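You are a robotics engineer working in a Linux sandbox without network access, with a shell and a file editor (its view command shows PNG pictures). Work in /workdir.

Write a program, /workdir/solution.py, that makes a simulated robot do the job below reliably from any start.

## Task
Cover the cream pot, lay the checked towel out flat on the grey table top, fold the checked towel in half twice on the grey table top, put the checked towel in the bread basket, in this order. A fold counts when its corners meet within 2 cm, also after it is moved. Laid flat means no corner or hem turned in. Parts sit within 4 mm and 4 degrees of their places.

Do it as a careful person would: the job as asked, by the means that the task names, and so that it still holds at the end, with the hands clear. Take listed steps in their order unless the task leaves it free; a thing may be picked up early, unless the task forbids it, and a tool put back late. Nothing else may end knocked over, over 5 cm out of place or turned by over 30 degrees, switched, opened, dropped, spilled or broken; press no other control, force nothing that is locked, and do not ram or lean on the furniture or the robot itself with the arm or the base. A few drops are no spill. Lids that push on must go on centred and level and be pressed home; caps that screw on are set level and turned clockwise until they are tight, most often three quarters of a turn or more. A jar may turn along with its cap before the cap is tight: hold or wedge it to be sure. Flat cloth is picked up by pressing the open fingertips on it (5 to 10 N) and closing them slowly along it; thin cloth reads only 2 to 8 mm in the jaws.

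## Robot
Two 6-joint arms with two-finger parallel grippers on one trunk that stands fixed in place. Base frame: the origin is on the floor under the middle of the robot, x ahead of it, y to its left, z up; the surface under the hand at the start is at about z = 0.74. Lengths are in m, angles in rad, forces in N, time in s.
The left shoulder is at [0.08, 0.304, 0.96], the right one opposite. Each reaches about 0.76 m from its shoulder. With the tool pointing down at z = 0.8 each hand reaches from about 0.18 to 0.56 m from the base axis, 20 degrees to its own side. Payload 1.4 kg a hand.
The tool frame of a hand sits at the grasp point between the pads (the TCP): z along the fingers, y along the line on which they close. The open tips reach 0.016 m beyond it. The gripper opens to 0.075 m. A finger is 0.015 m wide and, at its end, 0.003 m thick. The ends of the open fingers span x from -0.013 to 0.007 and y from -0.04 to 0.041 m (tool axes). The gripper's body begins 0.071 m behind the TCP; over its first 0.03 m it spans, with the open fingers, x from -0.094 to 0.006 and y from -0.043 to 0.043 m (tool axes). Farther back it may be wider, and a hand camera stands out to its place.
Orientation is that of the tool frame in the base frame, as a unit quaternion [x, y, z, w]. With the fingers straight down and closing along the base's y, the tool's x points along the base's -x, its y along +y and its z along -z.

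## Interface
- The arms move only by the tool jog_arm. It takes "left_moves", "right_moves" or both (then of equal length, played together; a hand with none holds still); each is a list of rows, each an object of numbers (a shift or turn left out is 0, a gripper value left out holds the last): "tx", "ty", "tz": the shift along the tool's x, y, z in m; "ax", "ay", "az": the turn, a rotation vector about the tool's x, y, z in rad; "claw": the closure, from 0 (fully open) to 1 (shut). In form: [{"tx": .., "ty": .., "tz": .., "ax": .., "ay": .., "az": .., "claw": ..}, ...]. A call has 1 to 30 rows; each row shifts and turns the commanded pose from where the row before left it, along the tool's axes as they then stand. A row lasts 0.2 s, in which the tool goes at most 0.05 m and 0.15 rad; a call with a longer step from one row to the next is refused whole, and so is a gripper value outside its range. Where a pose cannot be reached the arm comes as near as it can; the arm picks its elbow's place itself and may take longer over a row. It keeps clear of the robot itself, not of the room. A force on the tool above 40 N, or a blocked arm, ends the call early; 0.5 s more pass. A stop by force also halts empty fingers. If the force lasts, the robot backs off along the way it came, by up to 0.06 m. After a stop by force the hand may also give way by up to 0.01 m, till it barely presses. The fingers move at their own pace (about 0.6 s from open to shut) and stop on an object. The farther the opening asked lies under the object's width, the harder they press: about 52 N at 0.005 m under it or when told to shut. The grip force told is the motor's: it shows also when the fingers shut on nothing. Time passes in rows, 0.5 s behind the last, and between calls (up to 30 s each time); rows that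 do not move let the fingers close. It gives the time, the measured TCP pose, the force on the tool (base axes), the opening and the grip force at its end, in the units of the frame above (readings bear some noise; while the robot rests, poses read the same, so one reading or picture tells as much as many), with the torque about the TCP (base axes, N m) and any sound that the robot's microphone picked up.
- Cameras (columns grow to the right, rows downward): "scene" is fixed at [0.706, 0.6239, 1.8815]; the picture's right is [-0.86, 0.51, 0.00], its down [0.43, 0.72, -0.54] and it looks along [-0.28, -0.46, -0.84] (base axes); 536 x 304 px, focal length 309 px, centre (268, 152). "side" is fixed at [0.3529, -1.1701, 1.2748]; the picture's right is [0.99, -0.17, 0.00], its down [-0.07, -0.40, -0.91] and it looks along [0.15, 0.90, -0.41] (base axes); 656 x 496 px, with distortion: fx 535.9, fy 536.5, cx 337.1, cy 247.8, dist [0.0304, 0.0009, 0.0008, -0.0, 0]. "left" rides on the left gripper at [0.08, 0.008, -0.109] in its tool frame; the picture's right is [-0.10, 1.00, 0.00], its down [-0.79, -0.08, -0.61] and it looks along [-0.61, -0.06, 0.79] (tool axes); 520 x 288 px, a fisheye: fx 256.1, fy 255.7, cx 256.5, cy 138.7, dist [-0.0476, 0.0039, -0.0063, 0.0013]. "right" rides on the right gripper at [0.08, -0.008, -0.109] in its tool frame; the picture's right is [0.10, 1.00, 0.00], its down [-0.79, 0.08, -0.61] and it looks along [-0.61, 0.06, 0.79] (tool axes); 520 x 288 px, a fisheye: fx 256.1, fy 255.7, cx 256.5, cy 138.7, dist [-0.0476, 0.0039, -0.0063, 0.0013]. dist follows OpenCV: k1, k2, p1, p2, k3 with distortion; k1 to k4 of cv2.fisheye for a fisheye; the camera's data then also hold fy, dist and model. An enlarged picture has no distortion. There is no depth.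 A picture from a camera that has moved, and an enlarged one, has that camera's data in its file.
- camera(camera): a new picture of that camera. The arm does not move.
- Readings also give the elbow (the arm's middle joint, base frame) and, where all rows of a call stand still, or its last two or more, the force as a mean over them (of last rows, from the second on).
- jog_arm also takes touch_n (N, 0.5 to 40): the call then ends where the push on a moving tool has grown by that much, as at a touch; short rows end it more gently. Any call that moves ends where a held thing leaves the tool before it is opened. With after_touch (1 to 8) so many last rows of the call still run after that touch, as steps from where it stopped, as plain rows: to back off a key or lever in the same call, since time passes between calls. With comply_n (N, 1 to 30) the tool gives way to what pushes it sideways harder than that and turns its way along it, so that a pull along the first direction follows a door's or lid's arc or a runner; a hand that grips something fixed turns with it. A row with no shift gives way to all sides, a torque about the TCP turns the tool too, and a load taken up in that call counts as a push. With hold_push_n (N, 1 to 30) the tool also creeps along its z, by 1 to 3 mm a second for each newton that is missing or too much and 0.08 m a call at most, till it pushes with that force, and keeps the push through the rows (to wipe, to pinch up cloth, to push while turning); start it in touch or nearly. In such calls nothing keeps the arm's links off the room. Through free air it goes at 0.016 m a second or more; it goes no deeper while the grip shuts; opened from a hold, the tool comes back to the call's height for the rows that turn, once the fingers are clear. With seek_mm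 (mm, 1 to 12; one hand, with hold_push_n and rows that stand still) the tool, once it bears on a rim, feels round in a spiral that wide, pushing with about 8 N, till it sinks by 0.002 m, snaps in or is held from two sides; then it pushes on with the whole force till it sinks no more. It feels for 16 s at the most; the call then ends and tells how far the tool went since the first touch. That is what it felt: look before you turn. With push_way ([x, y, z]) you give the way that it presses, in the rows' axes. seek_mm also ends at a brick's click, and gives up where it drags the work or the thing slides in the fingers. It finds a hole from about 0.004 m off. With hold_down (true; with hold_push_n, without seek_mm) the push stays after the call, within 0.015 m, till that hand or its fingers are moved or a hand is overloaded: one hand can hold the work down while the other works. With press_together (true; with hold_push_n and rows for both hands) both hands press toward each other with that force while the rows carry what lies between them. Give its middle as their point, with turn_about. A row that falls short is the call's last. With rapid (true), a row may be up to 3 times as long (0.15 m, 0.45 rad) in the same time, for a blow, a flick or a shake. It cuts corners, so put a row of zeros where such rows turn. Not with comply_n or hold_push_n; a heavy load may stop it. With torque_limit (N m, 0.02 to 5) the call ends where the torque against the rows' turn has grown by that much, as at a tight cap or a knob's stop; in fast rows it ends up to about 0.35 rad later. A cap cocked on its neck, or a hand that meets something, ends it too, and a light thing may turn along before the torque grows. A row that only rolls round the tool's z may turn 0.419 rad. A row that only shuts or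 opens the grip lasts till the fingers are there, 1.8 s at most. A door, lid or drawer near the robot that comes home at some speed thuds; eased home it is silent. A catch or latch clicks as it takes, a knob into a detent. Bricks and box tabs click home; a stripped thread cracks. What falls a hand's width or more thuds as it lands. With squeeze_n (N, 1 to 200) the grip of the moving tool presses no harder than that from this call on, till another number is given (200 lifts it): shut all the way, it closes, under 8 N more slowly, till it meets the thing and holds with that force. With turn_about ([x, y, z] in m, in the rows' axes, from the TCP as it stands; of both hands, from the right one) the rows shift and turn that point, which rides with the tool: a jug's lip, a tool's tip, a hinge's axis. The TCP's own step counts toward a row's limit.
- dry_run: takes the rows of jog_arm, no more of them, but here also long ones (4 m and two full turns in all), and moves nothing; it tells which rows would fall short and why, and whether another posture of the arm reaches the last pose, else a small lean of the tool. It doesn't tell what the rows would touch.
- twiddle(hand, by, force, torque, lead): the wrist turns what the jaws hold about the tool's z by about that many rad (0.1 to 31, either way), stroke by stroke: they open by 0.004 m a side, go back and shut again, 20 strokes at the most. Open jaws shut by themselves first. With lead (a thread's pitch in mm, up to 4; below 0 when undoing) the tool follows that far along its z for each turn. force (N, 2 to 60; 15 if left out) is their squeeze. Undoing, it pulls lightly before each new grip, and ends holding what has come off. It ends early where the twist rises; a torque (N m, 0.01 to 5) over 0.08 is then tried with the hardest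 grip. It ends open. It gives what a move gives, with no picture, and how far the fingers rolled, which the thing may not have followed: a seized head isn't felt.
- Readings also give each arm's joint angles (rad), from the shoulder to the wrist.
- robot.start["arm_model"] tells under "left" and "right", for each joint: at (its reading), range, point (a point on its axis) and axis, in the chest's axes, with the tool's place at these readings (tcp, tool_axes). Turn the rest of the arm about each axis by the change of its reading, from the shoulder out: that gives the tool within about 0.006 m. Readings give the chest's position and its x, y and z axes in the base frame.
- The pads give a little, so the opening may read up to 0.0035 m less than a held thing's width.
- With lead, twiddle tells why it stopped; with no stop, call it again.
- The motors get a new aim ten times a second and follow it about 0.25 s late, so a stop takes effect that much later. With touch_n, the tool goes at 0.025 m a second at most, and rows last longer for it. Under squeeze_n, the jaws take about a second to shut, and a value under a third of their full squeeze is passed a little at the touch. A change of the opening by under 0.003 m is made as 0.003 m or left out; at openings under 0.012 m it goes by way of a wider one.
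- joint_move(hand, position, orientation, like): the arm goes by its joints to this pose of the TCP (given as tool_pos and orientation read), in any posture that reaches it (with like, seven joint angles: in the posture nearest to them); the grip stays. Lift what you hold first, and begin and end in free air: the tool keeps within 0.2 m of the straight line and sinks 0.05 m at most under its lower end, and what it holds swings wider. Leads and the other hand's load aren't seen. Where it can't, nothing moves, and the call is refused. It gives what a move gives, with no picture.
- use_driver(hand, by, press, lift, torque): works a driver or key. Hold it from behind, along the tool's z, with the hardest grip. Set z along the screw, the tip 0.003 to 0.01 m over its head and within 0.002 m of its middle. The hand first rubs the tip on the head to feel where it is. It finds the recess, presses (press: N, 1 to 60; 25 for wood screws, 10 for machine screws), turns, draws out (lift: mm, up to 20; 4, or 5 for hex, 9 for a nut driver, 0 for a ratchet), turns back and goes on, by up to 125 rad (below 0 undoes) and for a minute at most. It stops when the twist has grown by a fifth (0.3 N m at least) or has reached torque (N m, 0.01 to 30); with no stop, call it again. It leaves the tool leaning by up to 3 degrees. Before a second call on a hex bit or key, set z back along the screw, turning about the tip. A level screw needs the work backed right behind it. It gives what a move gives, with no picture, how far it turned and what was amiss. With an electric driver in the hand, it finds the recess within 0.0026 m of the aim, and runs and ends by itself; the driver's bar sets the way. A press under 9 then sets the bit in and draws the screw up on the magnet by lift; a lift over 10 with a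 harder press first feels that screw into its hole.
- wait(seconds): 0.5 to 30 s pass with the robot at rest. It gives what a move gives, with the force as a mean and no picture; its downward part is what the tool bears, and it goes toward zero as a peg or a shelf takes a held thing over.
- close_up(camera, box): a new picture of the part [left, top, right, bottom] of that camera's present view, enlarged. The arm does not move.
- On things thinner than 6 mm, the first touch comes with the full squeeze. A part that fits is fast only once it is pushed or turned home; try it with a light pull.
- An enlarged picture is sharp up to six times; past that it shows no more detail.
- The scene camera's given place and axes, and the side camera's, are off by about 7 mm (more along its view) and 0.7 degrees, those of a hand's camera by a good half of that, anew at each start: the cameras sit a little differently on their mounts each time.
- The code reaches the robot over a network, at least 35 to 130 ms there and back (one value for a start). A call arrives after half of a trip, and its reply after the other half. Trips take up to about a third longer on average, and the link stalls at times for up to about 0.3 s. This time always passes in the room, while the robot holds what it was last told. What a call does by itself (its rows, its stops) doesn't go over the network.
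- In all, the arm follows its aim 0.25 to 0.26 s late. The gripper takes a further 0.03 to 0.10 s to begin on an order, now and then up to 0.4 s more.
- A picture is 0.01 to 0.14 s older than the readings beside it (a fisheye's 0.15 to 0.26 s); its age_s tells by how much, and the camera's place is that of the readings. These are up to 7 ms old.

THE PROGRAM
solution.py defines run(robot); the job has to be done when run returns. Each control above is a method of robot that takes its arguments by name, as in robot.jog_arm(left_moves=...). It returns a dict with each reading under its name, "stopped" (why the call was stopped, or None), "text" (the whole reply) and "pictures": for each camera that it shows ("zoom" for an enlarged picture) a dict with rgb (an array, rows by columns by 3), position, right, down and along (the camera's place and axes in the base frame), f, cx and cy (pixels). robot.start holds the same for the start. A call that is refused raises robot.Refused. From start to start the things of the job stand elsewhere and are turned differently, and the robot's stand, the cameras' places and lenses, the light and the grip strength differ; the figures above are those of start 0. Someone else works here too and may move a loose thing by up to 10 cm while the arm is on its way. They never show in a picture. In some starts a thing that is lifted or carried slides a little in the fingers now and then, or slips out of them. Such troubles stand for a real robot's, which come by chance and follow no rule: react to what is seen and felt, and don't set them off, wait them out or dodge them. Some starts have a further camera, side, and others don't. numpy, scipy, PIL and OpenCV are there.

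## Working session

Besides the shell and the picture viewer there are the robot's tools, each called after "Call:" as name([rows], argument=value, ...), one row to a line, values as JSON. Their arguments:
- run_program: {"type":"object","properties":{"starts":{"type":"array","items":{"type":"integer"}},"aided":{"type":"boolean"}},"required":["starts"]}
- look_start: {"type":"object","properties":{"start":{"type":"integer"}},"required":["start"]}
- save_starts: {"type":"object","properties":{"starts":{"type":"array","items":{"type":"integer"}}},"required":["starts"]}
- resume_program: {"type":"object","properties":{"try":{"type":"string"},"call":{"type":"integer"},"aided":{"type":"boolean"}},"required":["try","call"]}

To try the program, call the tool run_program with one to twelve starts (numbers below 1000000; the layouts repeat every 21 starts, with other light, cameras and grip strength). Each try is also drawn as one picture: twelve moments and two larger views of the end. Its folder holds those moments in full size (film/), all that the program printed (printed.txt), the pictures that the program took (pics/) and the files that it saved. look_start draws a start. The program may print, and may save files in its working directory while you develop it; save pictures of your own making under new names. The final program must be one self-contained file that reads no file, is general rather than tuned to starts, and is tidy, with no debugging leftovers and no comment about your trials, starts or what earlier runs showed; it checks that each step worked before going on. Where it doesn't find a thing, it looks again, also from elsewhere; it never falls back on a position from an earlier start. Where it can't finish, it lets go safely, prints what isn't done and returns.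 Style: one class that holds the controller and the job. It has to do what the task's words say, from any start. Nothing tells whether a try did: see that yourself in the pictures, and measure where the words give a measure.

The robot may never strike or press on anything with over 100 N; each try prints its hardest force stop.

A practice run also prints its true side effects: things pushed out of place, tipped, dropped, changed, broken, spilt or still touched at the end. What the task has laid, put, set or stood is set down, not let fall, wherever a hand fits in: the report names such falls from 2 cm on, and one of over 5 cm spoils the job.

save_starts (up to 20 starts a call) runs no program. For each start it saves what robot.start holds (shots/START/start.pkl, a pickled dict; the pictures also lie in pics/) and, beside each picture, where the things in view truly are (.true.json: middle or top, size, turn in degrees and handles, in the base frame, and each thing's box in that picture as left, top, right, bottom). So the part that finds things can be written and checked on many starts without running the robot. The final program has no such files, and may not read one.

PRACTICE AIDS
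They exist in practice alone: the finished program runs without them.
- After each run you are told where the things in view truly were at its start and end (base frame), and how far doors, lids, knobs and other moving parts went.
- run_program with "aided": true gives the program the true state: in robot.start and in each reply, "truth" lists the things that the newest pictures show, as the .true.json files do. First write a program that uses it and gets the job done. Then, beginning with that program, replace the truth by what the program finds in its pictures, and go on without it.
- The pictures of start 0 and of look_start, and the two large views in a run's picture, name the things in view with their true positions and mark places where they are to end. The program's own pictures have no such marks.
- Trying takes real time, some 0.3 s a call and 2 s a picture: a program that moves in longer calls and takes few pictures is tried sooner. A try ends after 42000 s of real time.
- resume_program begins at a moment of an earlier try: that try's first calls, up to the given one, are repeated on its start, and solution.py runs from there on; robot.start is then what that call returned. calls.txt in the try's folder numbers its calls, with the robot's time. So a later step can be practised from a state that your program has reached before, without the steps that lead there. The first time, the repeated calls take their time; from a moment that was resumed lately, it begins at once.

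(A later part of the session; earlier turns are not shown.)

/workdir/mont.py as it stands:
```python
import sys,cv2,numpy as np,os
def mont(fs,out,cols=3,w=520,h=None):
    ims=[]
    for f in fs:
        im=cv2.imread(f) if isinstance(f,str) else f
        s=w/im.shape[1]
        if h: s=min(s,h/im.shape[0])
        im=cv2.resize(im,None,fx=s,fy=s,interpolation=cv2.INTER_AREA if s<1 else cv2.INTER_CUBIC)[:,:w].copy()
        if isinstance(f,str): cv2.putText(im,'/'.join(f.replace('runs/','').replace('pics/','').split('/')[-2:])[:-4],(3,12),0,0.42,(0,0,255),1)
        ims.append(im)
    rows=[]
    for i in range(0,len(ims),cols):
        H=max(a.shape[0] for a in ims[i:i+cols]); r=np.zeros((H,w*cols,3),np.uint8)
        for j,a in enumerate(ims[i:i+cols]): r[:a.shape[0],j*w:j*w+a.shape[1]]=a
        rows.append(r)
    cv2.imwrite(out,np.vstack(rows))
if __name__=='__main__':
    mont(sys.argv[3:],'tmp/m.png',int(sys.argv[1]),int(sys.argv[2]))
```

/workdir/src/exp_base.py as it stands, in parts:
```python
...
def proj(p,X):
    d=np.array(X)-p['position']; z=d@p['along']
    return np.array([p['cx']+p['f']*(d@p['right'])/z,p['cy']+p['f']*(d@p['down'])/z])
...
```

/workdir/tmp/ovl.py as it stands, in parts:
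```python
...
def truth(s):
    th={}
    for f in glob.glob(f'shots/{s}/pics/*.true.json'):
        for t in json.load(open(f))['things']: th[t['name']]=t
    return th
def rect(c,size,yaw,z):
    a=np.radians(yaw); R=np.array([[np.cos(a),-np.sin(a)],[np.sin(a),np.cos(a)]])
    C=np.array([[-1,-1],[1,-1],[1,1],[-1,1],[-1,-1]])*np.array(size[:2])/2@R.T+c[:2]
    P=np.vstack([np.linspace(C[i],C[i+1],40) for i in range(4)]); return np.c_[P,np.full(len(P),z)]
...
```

View /workdir/tmp/m.png

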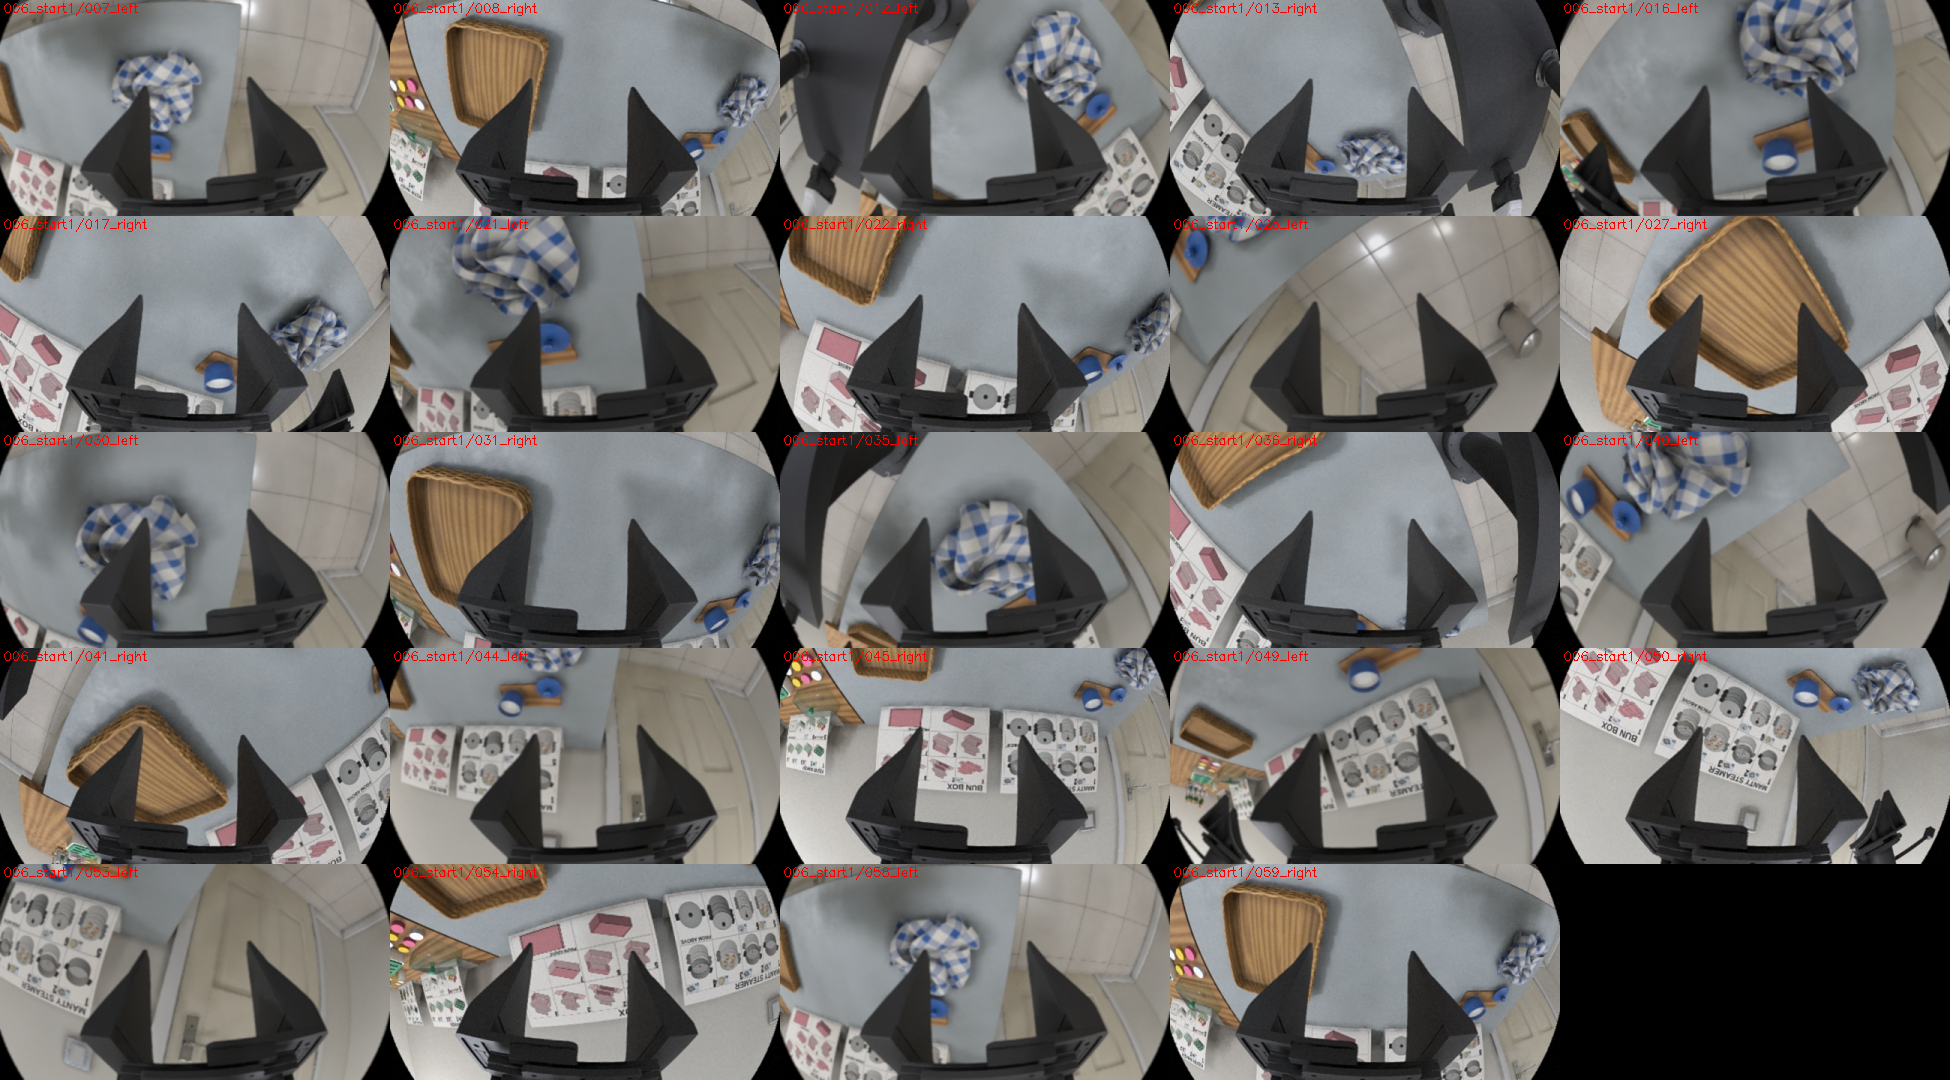

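```bash
cd /workdir; cat > tmp/ba.py <<'E'
import pickle,numpy as np,cv2,sys,os,time
sys.path[:0]=['.','tmp']
from ovl import proj,truth,rect
from mont import mont
from scipy.spatial.transform import Rotation as Rot
from scipy.optimize import least_squares
np.set_printoptions(precision=2,suppress=True,linewidth=200)
def rot(v): return cv2.Rodrigues(np.asarray(v,float))[0]
def rays(p,uv):
    x=(uv[:,0]-p['cx'])/p['f'];y=(uv[:,1]-p['cy'])/p.get('fy',p['f']); r=np.hypot(x,y)+1e-9
    if p.get('model')=='fisheye':
        t=r.copy();k=p['dist']
        for _ in range(8): t=r/(1+k[0]*t**2+k[1]*t**4+k[2]*t**6+k[3]*t**8)
    else: t=np.arctan(r)
    return np.c_[x/r*np.sin(t),y/r*np.sin(t),np.cos(t)]
def axes(m,q):
    R=np.eye(3);t=np.zeros(3);P=[];A=[]
    for a,b,p,ax in zip(m['at'],q,m['point'],m['axis']):
        p=np.array(p);ax=np.array(ax)
        P.append(R@p+t+[0,0,.96]);A.append(R@ax); Q=rot((b-a)*ax); t=t+R@(p-Q@p);R=R@Q
    i=[0,1,3,4,5,6]; return np.array(P)[i],np.array(A)[i]
def load(run):
    L=pickle.load(open(f'runs/{run}/log.pkl','rb')); st=L[0][2]; V=[]; prev={}; cur={}
    for n,k,r in L:
        if 'time_s' in r:
            last=r
            if n!='wait':
                prev=cur; cur={h:np.array(r[h+'_joint angles']) for h in ('left','right')}
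        if n in('camera','start'):
            for h,p in r['pictures'].items():
                if h in('left','right'):
                    P,A=axes(st['arm_model'][h],last[h+'_joint angles'])
                    tcp=np.array(last[h+'_tool_pos']); Rt=Rot.from_quat(last[h+'_orientation']).as_matrix()
                    com=[P[1],(P[1]+P[2])/2,(P[2]+P[3])/2,(P[3]+P[4])/2,P[5],tcp+Rt@[-.044,0,-.09]]; ms=[0,1.1,.7,.45,.35,.7]
                    tau=np.array([sum(ms[j]*np.cross(com[j]-P[i],[0,0,-9.81])@A[i] for j in range(i,6)) for i in range(6)])
                    d=np.sign(cur[h]-prev[h])[[0,1,3,4,5,6]] if prev else np.zeros(6)
                    V.append(dict(h=h,p=p,P=P,A=A,tau=tau,dir=d,tcp=tcp,Rt=Rt,R=np.c_[p['right'],p['down'],p['along']]))
    return st,V
def feats(V):
    sift=cv2.SIFT_create(900,contrastThreshold=0.015)
    for h in('left','right'):
        G=np.array([v['p']['rgb'].max(2) for v in V if v['h']==h]); m=(np.percentile(G,85,axis=0)<90).astype(np.uint8)
        m=cv2.resize(1-cv2.dilate(m,np.ones((9,9))),None,fx=2,fy=2)
        for v in V:
            if v['h']==h:
                g=cv2.resize(cv2.cvtColor(v['p']['rgb'],cv2.COLOR_RGB2GRAY),None,fx=2,fy=2,interpolation=cv2.INTER_CUBIC)
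                k,d=sift.detectAndCompute(g,m); v['uv']=(np.array([a.pt for a in k])+.5-.25)/2; v['d']=np.sqrt(d/d.sum(1,keepdims=True)); v['ray']=rays(v['p'],v['uv'])
    M=[]
    for i,a in enumerate(V):
        for j,b in enumerate(V[:i]):
            S=a['d']@b['d'].T; o=S.argmax(1); s=np.sort(S,1)[:,-2:]; g=(np.sqrt(2-2*s[:,1].clip(0,1))<.75*np.sqrt(2-2*s[:,0].clip(0,1)))&(S.argmax(0)[o]==np.arange(len(o)))
            if g.sum()>=8: M+=[np.r_[i,j,a['ray'][k],b['ray'][o[k]]] for k in np.where(g)[0]]
    return np.array(M)
SIG={'off':np.full(6,.04),'mount':np.r_[[.004]*3,[.003]*3],'flex':np.array([1e-6,.003,.005,.02,.02,.02]),'back':np.full(6,.005),'sgn':np.full(6,.01),'tip':np.r_[[.04]*3,[.004]*3]}
def poses(V,x,terms,free=None):
    X=x.reshape(2,len(terms),6); out=[]
    for n,v in enumerate(V):
        t={k:X[int(v['h']=='right'),i]*SIG[k] for i,k in enumerate(terms)}
        dq=t.get('off',0)+t.get('flex',0)*v['tau']+t.get('back',0)*v['dir']+t.get('sgn',0)*np.tanh(v['tau']/.1)
        R=np.eye(3);T=np.zeros(3)
        for p,a,d in zip(v['P'],v['A'],dq):
            Q=rot(a*d);T=T+R@(p-Q@p);R=R@Q
        if 'tip' in t:
            Q=rot(v['Rt']@t['tip'][:3]); T=T+R@(v['tcp']-Q@v['tcp']+v['Rt']@t['tip'][3:]); R=R@Q
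        m=t.get('mount',np.zeros(6))
        out.append((R@v['R']@rot(m[:3]),R@(v['p']['position']+v['R']@m[3:])+T,R@v['tcp']+T-v['tcp'],R))
    return out
def epi(po,M):
    R=np.array([p[0] for p in po]);C=np.array([p[1] for p in po]); i,j=M[:,0].astype(int),M[:,1].astype(int)
    a=np.einsum('nij,nj->ni',R[i],M[:,2:5]);b=np.einsum('nij,nj->ni',R[j],M[:,5:8]); t=C[j]-C[i]; t/=np.linalg.norm(t,axis=1)[:,None]
    na,nb=np.cross(t,a),np.cross(t,b); return (na*b).sum(1)/np.sqrt((na**2).sum(1)+(nb**2).sum(1))*256
def fit(V,M,terms):
    x=np.zeros(12*len(terms))
    for sc in (8,3,1,.4):
        def f(x):
            e=epi(poses(V,x,terms),M); return np.r_[np.sign(e)*np.sqrt(np.log1p((e/sc)**2))*.5,x]
        x=least_squares(f,x,max_nfev=8).x
    return x
if __name__=='__main__':
  for s in map(int,sys.argv[1:]):
    st,V=load(f'006_start{s}'); M=feats(V); print(s,len(M),'matches')
    pickle.dump((st,V,M),open(f'tmp/ba{s}.pkl','wb'))
    for terms in (['off'],['off','mount'],['off','mount','flex'],['off','mount','back'],['off','mount','sgn'],['off','mount','tip'],['off','mount','flex','back','sgn']):
        x=fit(V,M,terms); po=poses(V,x,terms); e=abs(epi(po,M))
        print(terms,'med %.2f <.3 %.2f <1 %.2f'%(np.median(e),(e<.3).mean(),(e<1).mean()))
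        for h in (0,1): print('    ',*[k+str(np.degrees(a*SIG[k])) for k,a in zip(terms,x.reshape(2,-1,6)[h]) if k!='mount'],'tcp',np.array([p[2] for p,v in zip(po,V) if (v['h']=='right')==h]).mean(0)*1000)
E
time python3 tmp/ba.py 0 1
```

```text
0 11886 matches
['off'] med 0.96 <.3 0.20 <1 0.52
     off[ 0.28 -0.04  0.29 -5.02 -2.51  1.02] tcp [ 18.12 -10.12  -0.81]
     off[-0.81  1.66 -0.36 -1.36  1.37 -1.5 ] tcp [ 7.74 -7.96 -7.37]
['off', 'mount'] med 0.59 <.3 0.30 <1 0.64
     off[ 0.76  0.63  0.18 -5.31 -1.92  1.15] tcp [ 19.57 -11.26  -3.83]
     off[-1.44  1.04 -0.61 -0.54  1.08 -1.84] tcp [  5.99 -11.04  -2.99]
['off', 'mount', 'flex'] med 0.57 <.3 0.32 <1 0.65
     off[ 0.78 -0.06 -0.17 -4.69 -1.88  1.18] flex[-0.    0.04  0.07 -0.3  -3.14 -0.13] tcp [ 17.6  -11.18  -1.53]
     off[-1.4   0.55 -0.15 -0.26  1.1  -1.81] flex[-0.    0.03 -0.1  -0.06 -0.    0.05] tcp [  4.94 -11.    -1.34]
['off', 'mount', 'back'] med 0.39 <.3 0.43 <1 0.69
     off[ 0.99  0.7  -0.47 -4.58 -1.94  1.19] back[-0.12 -0.   -0.04 -0.13  0.02 -0.04] tcp [ 19.4  -12.49  -1.48]
     off[-1.38  1.11 -0.63 -0.48  1.15 -1.77] back[-0.11 -0.03 -0.05 -0.02 -0.03 -0.06] tcp [  5.88 -10.86  -3.28]
['off', 'mount', 'sgn'] med 0.57 <.3 0.31 <1 0.65
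     off[ 0.87  0.48  0.32 -5.58 -1.83  1.24] sgn[-0.    0.03  0.02  0.21 -0.52 -0.2 ] tcp [ 19.36 -11.7   -3.96]
     off[-1.41  0.98 -0.52 -0.72  1.12 -1.8 ] sgn[-0.    0.06 -0.03  0.13 -0.21  0.08] tcp [  6.06 -10.93  -3.27]
['off', 'mount', 'tip'] med 0.59 <.3 0.30 <1 0.64
     off[ 0.78  0.63  0.13 -5.23 -1.88  1.39] tip[ 0.52 -0.66  0.23  0.08 -0.01 -0.26] tcp [ 17.48 -11.3    0.38]
     off[-1.45  1.03 -0.67 -0.47  1.07 -1.76] tip[ 0.32 -0.23 -0.13 -0.05  0.12  0.18] tcp [ 6.97 -9.14 -5.66]
['off', 'mount', 'flex', 'back', 'sgn'] med 0.37 <.3 0.44 <1 0.69
     off[ 1.06  0.36 -0.57 -4.83 -1.85  1.24] flex[-0.    0.02  0.12 -0.1  -0.01  0.08] back[-0.13 -0.03 -0.07 -0.1   0.02 -0.03] sgn[-0.    0.02 -0.04  0.11  0.02  0.2 ] tcp [ 18.49 -12.6   -2.35]
     off[-1.33  0.53  0.09 -0.83  1.16 -1.73] flex[-0.    0.02 -0.05  0.2  -0.07  0.06] back[-0.11 -0.02 -0.03 -0.   -0.04 -0.07] sgn[-0.    0.03  0.01  0.16 -0.19  0.16] tcp [  4.53 -10.68  -3.4 ]
1 7818 matches
['off'] med 0.75 <.3 0.25 <1 0.58
     off[-2.32  2.34 -0.69  2.94 -2.48  6.29] tcp [-8.31  1.48 -7.63]
     off[ 1.59  0.73  0.28 -3.04  1.55  2.17] tcp [ 9.88  7.04 -5.18]
['off', 'mount'] med 0.60 <.3 0.30 <1 0.64
     off[-2.61  1.63  0.5   2.83 -2.58  6.21] tcp [-12.87   2.89  -8.72]
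     off[ 1.88  0.7   0.1  -2.92  1.65  2.22] tcp [10.03  8.36 -4.26]
['off', 'mount', 'flex'] med 0.57 <.3 0.32 <1 0.65
     off[-2.39  0.03  1.3   2.91 -2.6   6.39] flex[-0.    0.05 -0.06  0.4  -3.48 -0.1 ] tcp [-15.79   1.77  -4.54]
     off[ 1.83 -0.41  0.34 -2.39  1.66  2.19] flex[-0.    0.06  0.01 -0.16 -0.49 -0.15] tcp [ 7.07  7.5  -1.67]
['off', 'mount', 'back'] med 0.39 <.3 0.41 <1 0.69
     off[-2.58  1.69 -0.24  3.57 -2.25  6.22] back[-0.15 -0.02 -0.07 -0.06  0.03 -0.05] tcp [-12.42   3.71  -5.93]
     off[ 2.24  0.85 -0.66 -2.16  1.51  2.16] back[-0.11 -0.01 -0.02 -0.09 -0.04 -0.04] tcp [ 9.92 10.57 -1.84]
['off', 'mount', 'sgn'] med 0.55 <.3 0.32 <1 0.65
     off[-2.34  1.4   0.48  2.72 -2.4   6.41] sgn[-0.    0.09  0.03  0.18 -1.81 -0.3 ] tcp [-13.03   1.93  -8.14]
     off[ 1.85  0.64  0.04 -2.84  1.65  2.24] sgn[-0.    0.04  0.    0.   -0.2  -0.48] tcp [ 9.99  8.18 -3.89]
['off', 'mount', 'tip'] med 0.60 <.3 0.30 <1 0.64
     off[-2.63  1.61  0.46  2.92 -2.61  2.29] tip[-0.31 -0.53 -3.91 -0.07 -0.29 -0.15] tcp [-12.23   1.34  -5.72]
     off[ 1.86  0.7   0.07 -2.88  1.65  1.45] tip[-0.06 -0.12  0.76  0.1   0.1  -0.06] tcp [ 8.43  9.1  -3.48]
['off', 'mount', 'flex', 'back', 'sgn'] med 0.36 <.3 0.45 <1 0.69
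     off[-2.31  0.6   0.14  3.28 -2.31  6.4 ] flex[-0.    0.04  0.08  0.28 -0.34 -0.04] back[-0.15 -0.05 -0.07 -0.03  0.02 -0.05] sgn[ 0.    0.04  0.01 -0.01 -0.83 -0.1 ] tcp [-14.86   2.16  -5.04]
     off[ 2.18 -0.02  0.18 -2.86  1.51  2.18] flex[-0.    0.04  0.09 -0.05 -0.24  0.01] back[-0.12 -0.05 -0.05 -0.06 -0.06 -0.03] sgn[ 0.   -0.    0.01  0.09 -0.61  0.01] tcp [ 7.27  9.94 -3.93]
real	2m4.112s
user	2m56.564s
sys	0m1.679s
```

```bash
cd /workdir; cat > tmp/ba2.py <<'E'
from ba import *
import ba
ims=[]
for s in (0,1):
    st,V,M=pickle.load(open(f'tmp/ba{s}.pkl','rb')); th=truth(s); M=M[::3]
    SIG['mount']=np.r_[[.006]*3,[.01]*3]
    terms=['off','mount','flex','back']; x=fit(V,M,terms); po=poses(V,x,terms); X=x.reshape(2,-1,6)
    for h in (0,1): print(np.degrees(X[h,0]*SIG['off']),np.degrees(X[h,1,:3]*SIG['mount'][:3]),X[h,1,3:]*SIG['mount'][3:]*1000)
    for n in (2,6,7,8,12,20):
        v=V[n]; p=dict(v['p']); R,C=po[n][:2]; p.update(position=C,right=R[:,0],down=R[:,1],along=R[:,2])
        im=cv2.resize(p['rgb'][...,::-1],None,fx=2,fy=2,interpolation=cv2.INTER_CUBIC)
        a=np.linspace(0,6.3,40); c=th['sour cream pot']['centre']; T=th['grey table top']; B=th['basket']; S=th['serving board']
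        tips=v['tcp']+np.array([[-.003,-.0375,.016],[-.003,.0375,.016],[.007,-.0375,.016],[.007,.0375,.016]])@v['Rt'].T
        for u in proj(v['p'],tips): cv2.circle(im,(int(u[0]*2),int(u[1]*2)),2,(0,255,0),-1)
        for P in (np.c_[c[0]+.037*np.cos(a),c[1]+.037*np.sin(a),a*0+.803],rect(T['top'],T['size'],T['yaw'],.74),rect(B['top'],[.235,.305],B['yaw']+90,.785),rect(S['centre'],S['size'],S['yaw'],.748)):
            for u in proj(p,P): cv2.circle(im,(int(u[0]*2),int(u[1]*2)),1,(0,0,255),-1)
        ims.append(im)
mont(ims,'tmp/m.png',3,660)
E
OMP_NUM_THREADS=1 PYTHONPATH=tmp python3 tmp/ba2.py
```

```text
Traceback (most recent call last):
  File "/workdir/tmp/ba2.py", line 1, in <module>
    from ba import *
  File "/workdir/tmp/ba.py", line 1, in <module>
    import pickle,numpy as np,cv2,sys,os,time
ModuleNotFoundError: No module named 'cv2'
```

View /workdir/tmp/m.png

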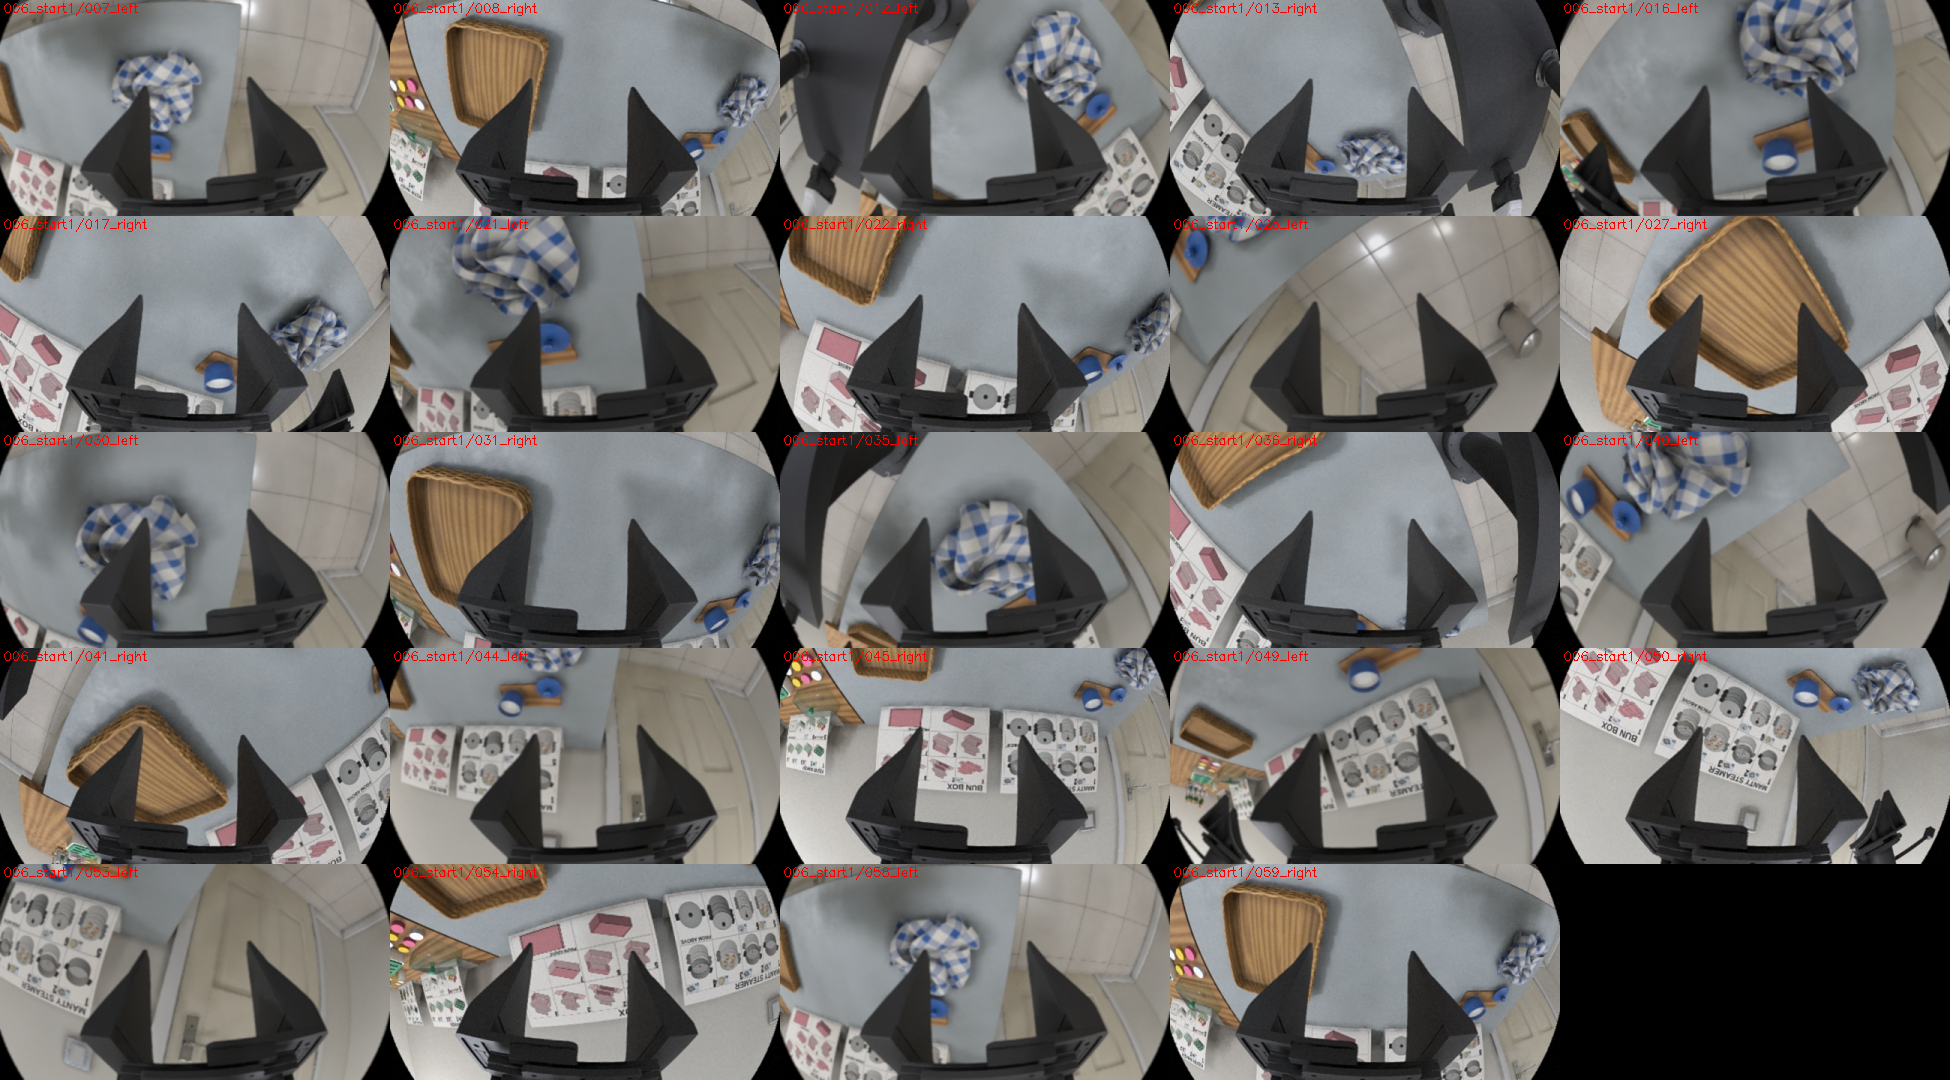

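```bash
cd /workdir; echo $PYTHONPATH; OMP_NUM_THREADS=1 python3 tmp/ba2.py
```

```text
[ 1.16  0.58 -1.02 -4.44 -1.85  1.23] [-0.64 -0.3  -0.28] [ 0.51  2.25 -3.08]
[-1.39  0.2  -0.16 -0.49  1.16 -1.75] [-0.11 -0.14 -0.18] [ 2.17 -0.7   8.67]
[-2.18  0.27  0.56  3.24 -2.4   6.22] [-0.25  0.15 -0.07] [-4.33  1.35  4.91]
[ 1.96 -0.25 -0.03 -2.7   1.54  2.09] [-0.12 -0.02  0.06] [ 1.49  1.22 -0.52]
```

View /workdir/tmp/m.png

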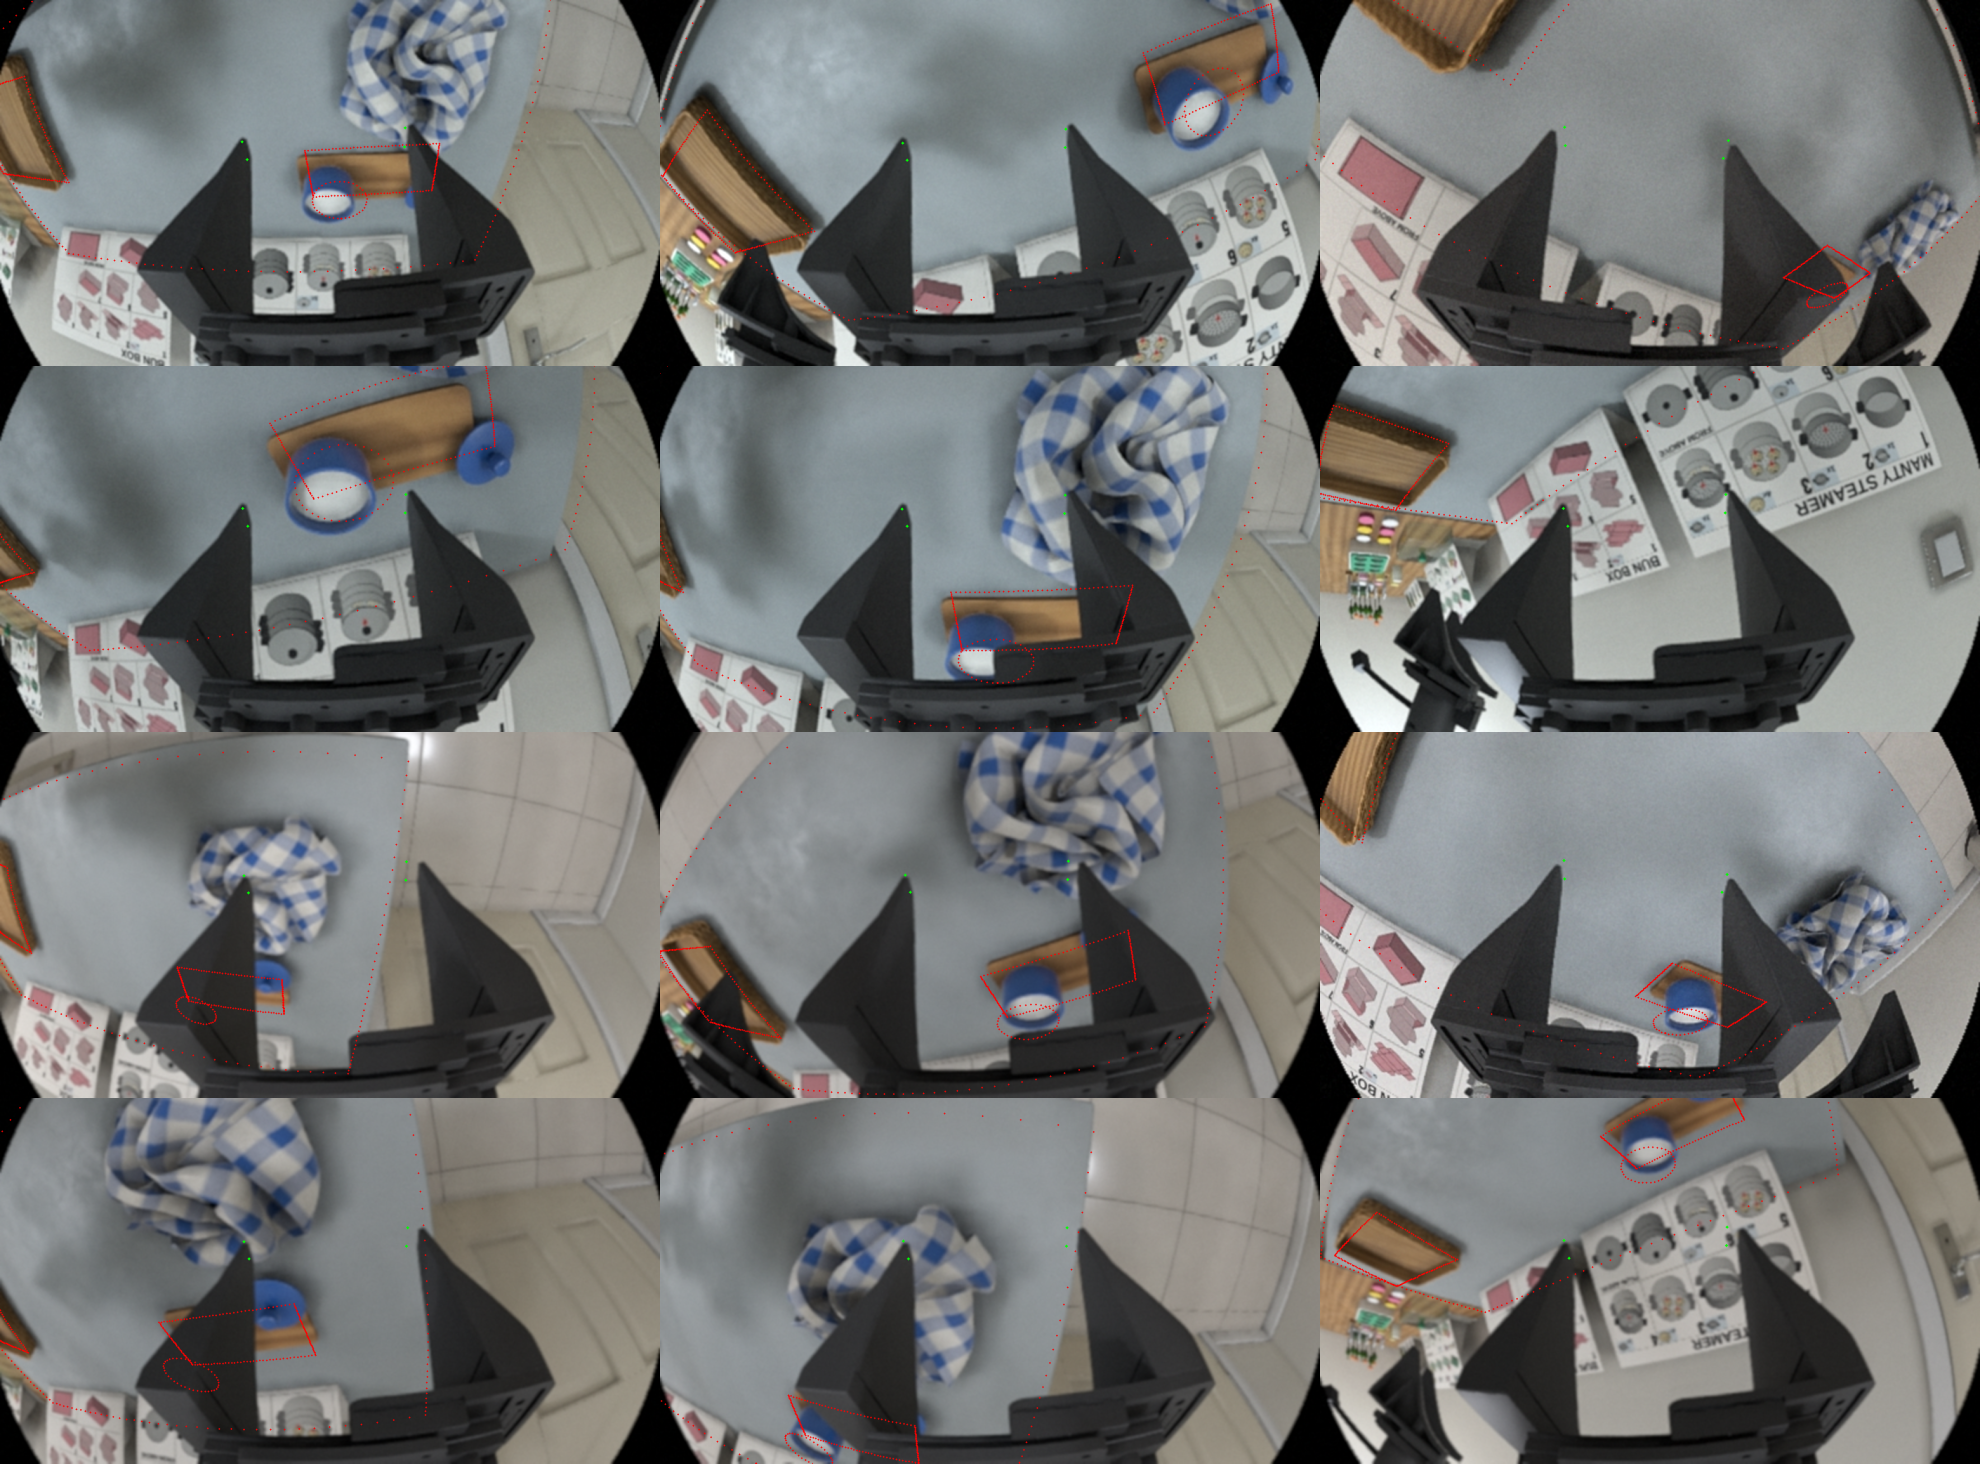

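```bash
cd /workdir; cat > tmp/ba3.py <<'E'
from ba import *
import ba
SIG['mount']=np.r_[[.006]*3,[.005]*3]; SIG['base']=np.r_[[.02]*3,[1e-6]*3];SIG['baser']=np.r_[[.02]*3,[.02]*3]; SIG['spin']=np.full(6,.04); SIG['tool']=np.r_[[.02]*3,[1e-6]*3]
def poses(V,x,terms):
    X=x.reshape(2,len(terms),6); out=[]
    for n,v in enumerate(V):
        t={k:X[int(v['h']=='right'),i]*SIG[k] for i,k in enumerate(terms)}
        dq=t.get('off',0)+t.get('flex',0)*v['tau']+t.get('back',0)*v['dir']
        R=np.eye(3);T=np.zeros(3)
        for p,a,d in zip(v['P'],v['A'],dq):
            Q=rot(a*d);T=T+R@(p-Q@p);R=R@Q
        if 'spin' in t:
            for a,d in zip(v['A'],t['spin']):
                Q=rot(a*d);T=T+R@(v['tcp']-Q@v['tcp']);R=R@Q
        if 'base' in t: T=T+t['base'][:3]
        if 'tool' in t: T=T+v['Rt']@t['tool'][:3]
        m=t.get('mount',np.zeros(6))
        out.append((R@v['R']@rot(m[:3]),R@(v['p']['position']+v['R']@m[3:])+T,R@v['tcp']+T-v['tcp'],R))
    return out
def fit(V,M,terms):
    x=np.zeros(12*len(terms))
    for sc in (8,2,.5):
        def f(x):
            po=poses(V,x,terms); e=epi(po,M); return np.r_[np.sign(e)*np.sqrt(np.log1p((e/sc)**2))*.7,x,np.mean([p[2] for p in po],0)/.001]
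        x=least_squares(f,x,max_nfev=7).x
    return x
if __name__=='__main__':
 for s in (0,1):
  st,V,M=pickle.load(open(f'tmp/ba{s}.pkl','rb')); M=M[::3]; M=M[(M[:,0]>1)&(M[:,1]>1)]
  for terms in (['off','mount','back','base'],['spin','mount','back'],['spin','off','mount','back','base'],['off','mount','back','base','flex']):
        x=fit(V,M,terms); po=poses(V,x,terms); e=abs(epi(po,M))
        print(terms,'med %.2f <.3 %.2f <1 %.2f'%(np.median(e),(e<.3).mean(),(e<1).mean()))
        for h in (0,1):
            tc=np.array([p[2] for p,v in zip(po,V) if (v['h']=='right')==h])*1000
            print('    ',*[k+str(np.degrees(a*SIG[k]) if k!='base' else a[:3]*20) for k,a in zip(terms,x.reshape(2,-1,6)[h]) if k not in('mount','back')],'tcp',tc.mean(0),tc.std(0),tc[0])
E
OMP_NUM_THREADS=1 python3 tmp/ba3.py
```

```text
['off', 'mount', 'back', 'base'] med 0.37 <.3 0.44 <1 0.69
     off[-0.07  0.83 -0.64 -4.44 -1.94  1.22] base[-18.47   6.82   3.27] tcp [1.52 0.1  1.81] [2.97 5.14 4.46] [ 3.82  5.24 -0.23]
     off[-0.06  1.03 -0.44 -0.67  1.4  -1.72] base[-6.49  4.37  1.78] tcp [-1.39 -0.16 -1.83] [1.81 1.77 1.26] [ 0.04  3.97 -4.04]
['spin', 'mount', 'back'] med 0.60 <.3 0.31 <1 0.63
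     spin[ 1.19 -1.97 -1.97 -1.97 -1.89  2.02] tcp [ 0.16  0.07 -0.  ] [0.53 1.53 0.31] [-0.  0. -0.]
     spin[-0.4  -0.26 -0.26 -0.26  1.34 -1.84] tcp [0.02 0.02 0.01] [0.37 0.49 0.27] [-0. -0. -0.]
['spin', 'off', 'mount', 'back', 'base'] med 0.36 <.3 0.45 <1 0.69
     spin[-0.42 -0.11 -0.1  -0.1   0.41  0.75] off[ 0.12  0.68 -0.87 -3.88 -2.32  0.33] base[-17.79   7.29   1.68] tcp [ 0.87 -0.9   1.96] [3.21 4.84 4.26] [ 3.53  4.32 -0.16]
     spin[-0.26 -0.   -0.   -0.   -0.03 -1.07] off[ 0.12  1.02 -0.57 -0.51  1.46 -0.78] base[-5.56  4.02  1.09] tcp [-0.75  0.84 -1.97] [1.26 1.68 1.25] [-0.05  4.73 -4.18]
['off', 'mount', 'back', 'base', 'flex'] med 0.36 <.3 0.45 <1 0.69
     off[-0.08  1.65 -1.83 -4.28 -1.83  1.21] base[-19.1    6.54   4.56] flex[-0.   -0.02  0.17 -0.44  0.27  0.02] tcp [2.45 0.13 0.99] [2.99 5.5  4.16] [4.43 5.62 0.09]
     off[-0.13  0.33 -0.77 -0.49  1.51 -1.7 ] base[-5.65  5.27  1.57] flex[-0.    0.03  0.14 -0.18 -0.08  0.08] tcp [-2.32 -0.19 -1.02] [1.96 1.22 1.1 ] [ 0.21  2.83 -2.94]
['off', 'mount', 'back', 'base'] med 0.37 <.3 0.43 <1 0.69
     off[-0.65  1.15 -0.06  3.2  -2.3   6.21] base[10.3   7.19 -2.85] tcp [-2.41  1.04 -6.99] [3.26 3.95 4.33] [-2.35  2.49 -4.37]
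     off[ 0.86  1.49 -0.79 -2.2   1.45  2.09] base[-9.17 -4.59 11.62] tcp [ 2.41 -1.05  6.95] [1.77 3.77 2.31] [-0.01  5.7   5.61]
['spin', 'mount', 'back'] med 0.59 <.3 0.29 <1 0.63
     spin[-0.69  1.43  1.43  1.43 -1.99  5.79] tcp [-0.02  0.05 -0.05] [1.64 0.77 0.71] [0. 0. 0.]
     spin[ 0.28 -0.91 -0.91 -0.91  0.88  2.31] tcp [ 0.01 -0.   -0.04] [0.55 0.72 0.4 ] [ 0. -0.  0.]
['spin', 'off', 'mount', 'back', 'base'] med 0.36 <.3 0.45 <1 0.69
     spin[ 0.24 -0.28 -0.28 -0.28 -0.3   2.87] off[-0.54  1.12 -0.41  4.18 -2.2   3.54] base[13.2   6.89 -5.31] tcp [-1.9   2.44 -7.64] [2.34 4.64 4.91] [-2.25  4.71 -4.61]
     spin[-0.45 -0.21 -0.21 -0.21 -0.77  1.19] off[ 1.08  1.38 -0.83 -1.49  2.25  0.81] base[-7.34 -3.74 11.42] tcp [ 1.87 -2.46  7.61] [1.26 3.13 1.9 ] [0.45 2.73 6.15]
['off', 'mount', 'back', 'base', 'flex'] med 0.35 <.3 0.46 <1 0.69
     off[-0.54 -0.12  0.91  3.23 -2.43  6.26] base[12.66  7.36 -3.51] flex[-0.    0.05 -0.09  0.4  -0.7  -0.  ] tcp [-3.09  0.51 -5.35] [3.26 4.74 4.13] [-3.08  2.52 -2.62]
     off[ 0.91  0.39 -0.53 -2.41  1.48  2.1 ] base[-4.98 -3.77 10.47] flex[ 0.    0.05  0.18 -0.1  -1.85 -0.01] tcp [ 3.05 -0.53  5.32] [1.56 2.75 1.82] [1.23 4.03 4.07]
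```

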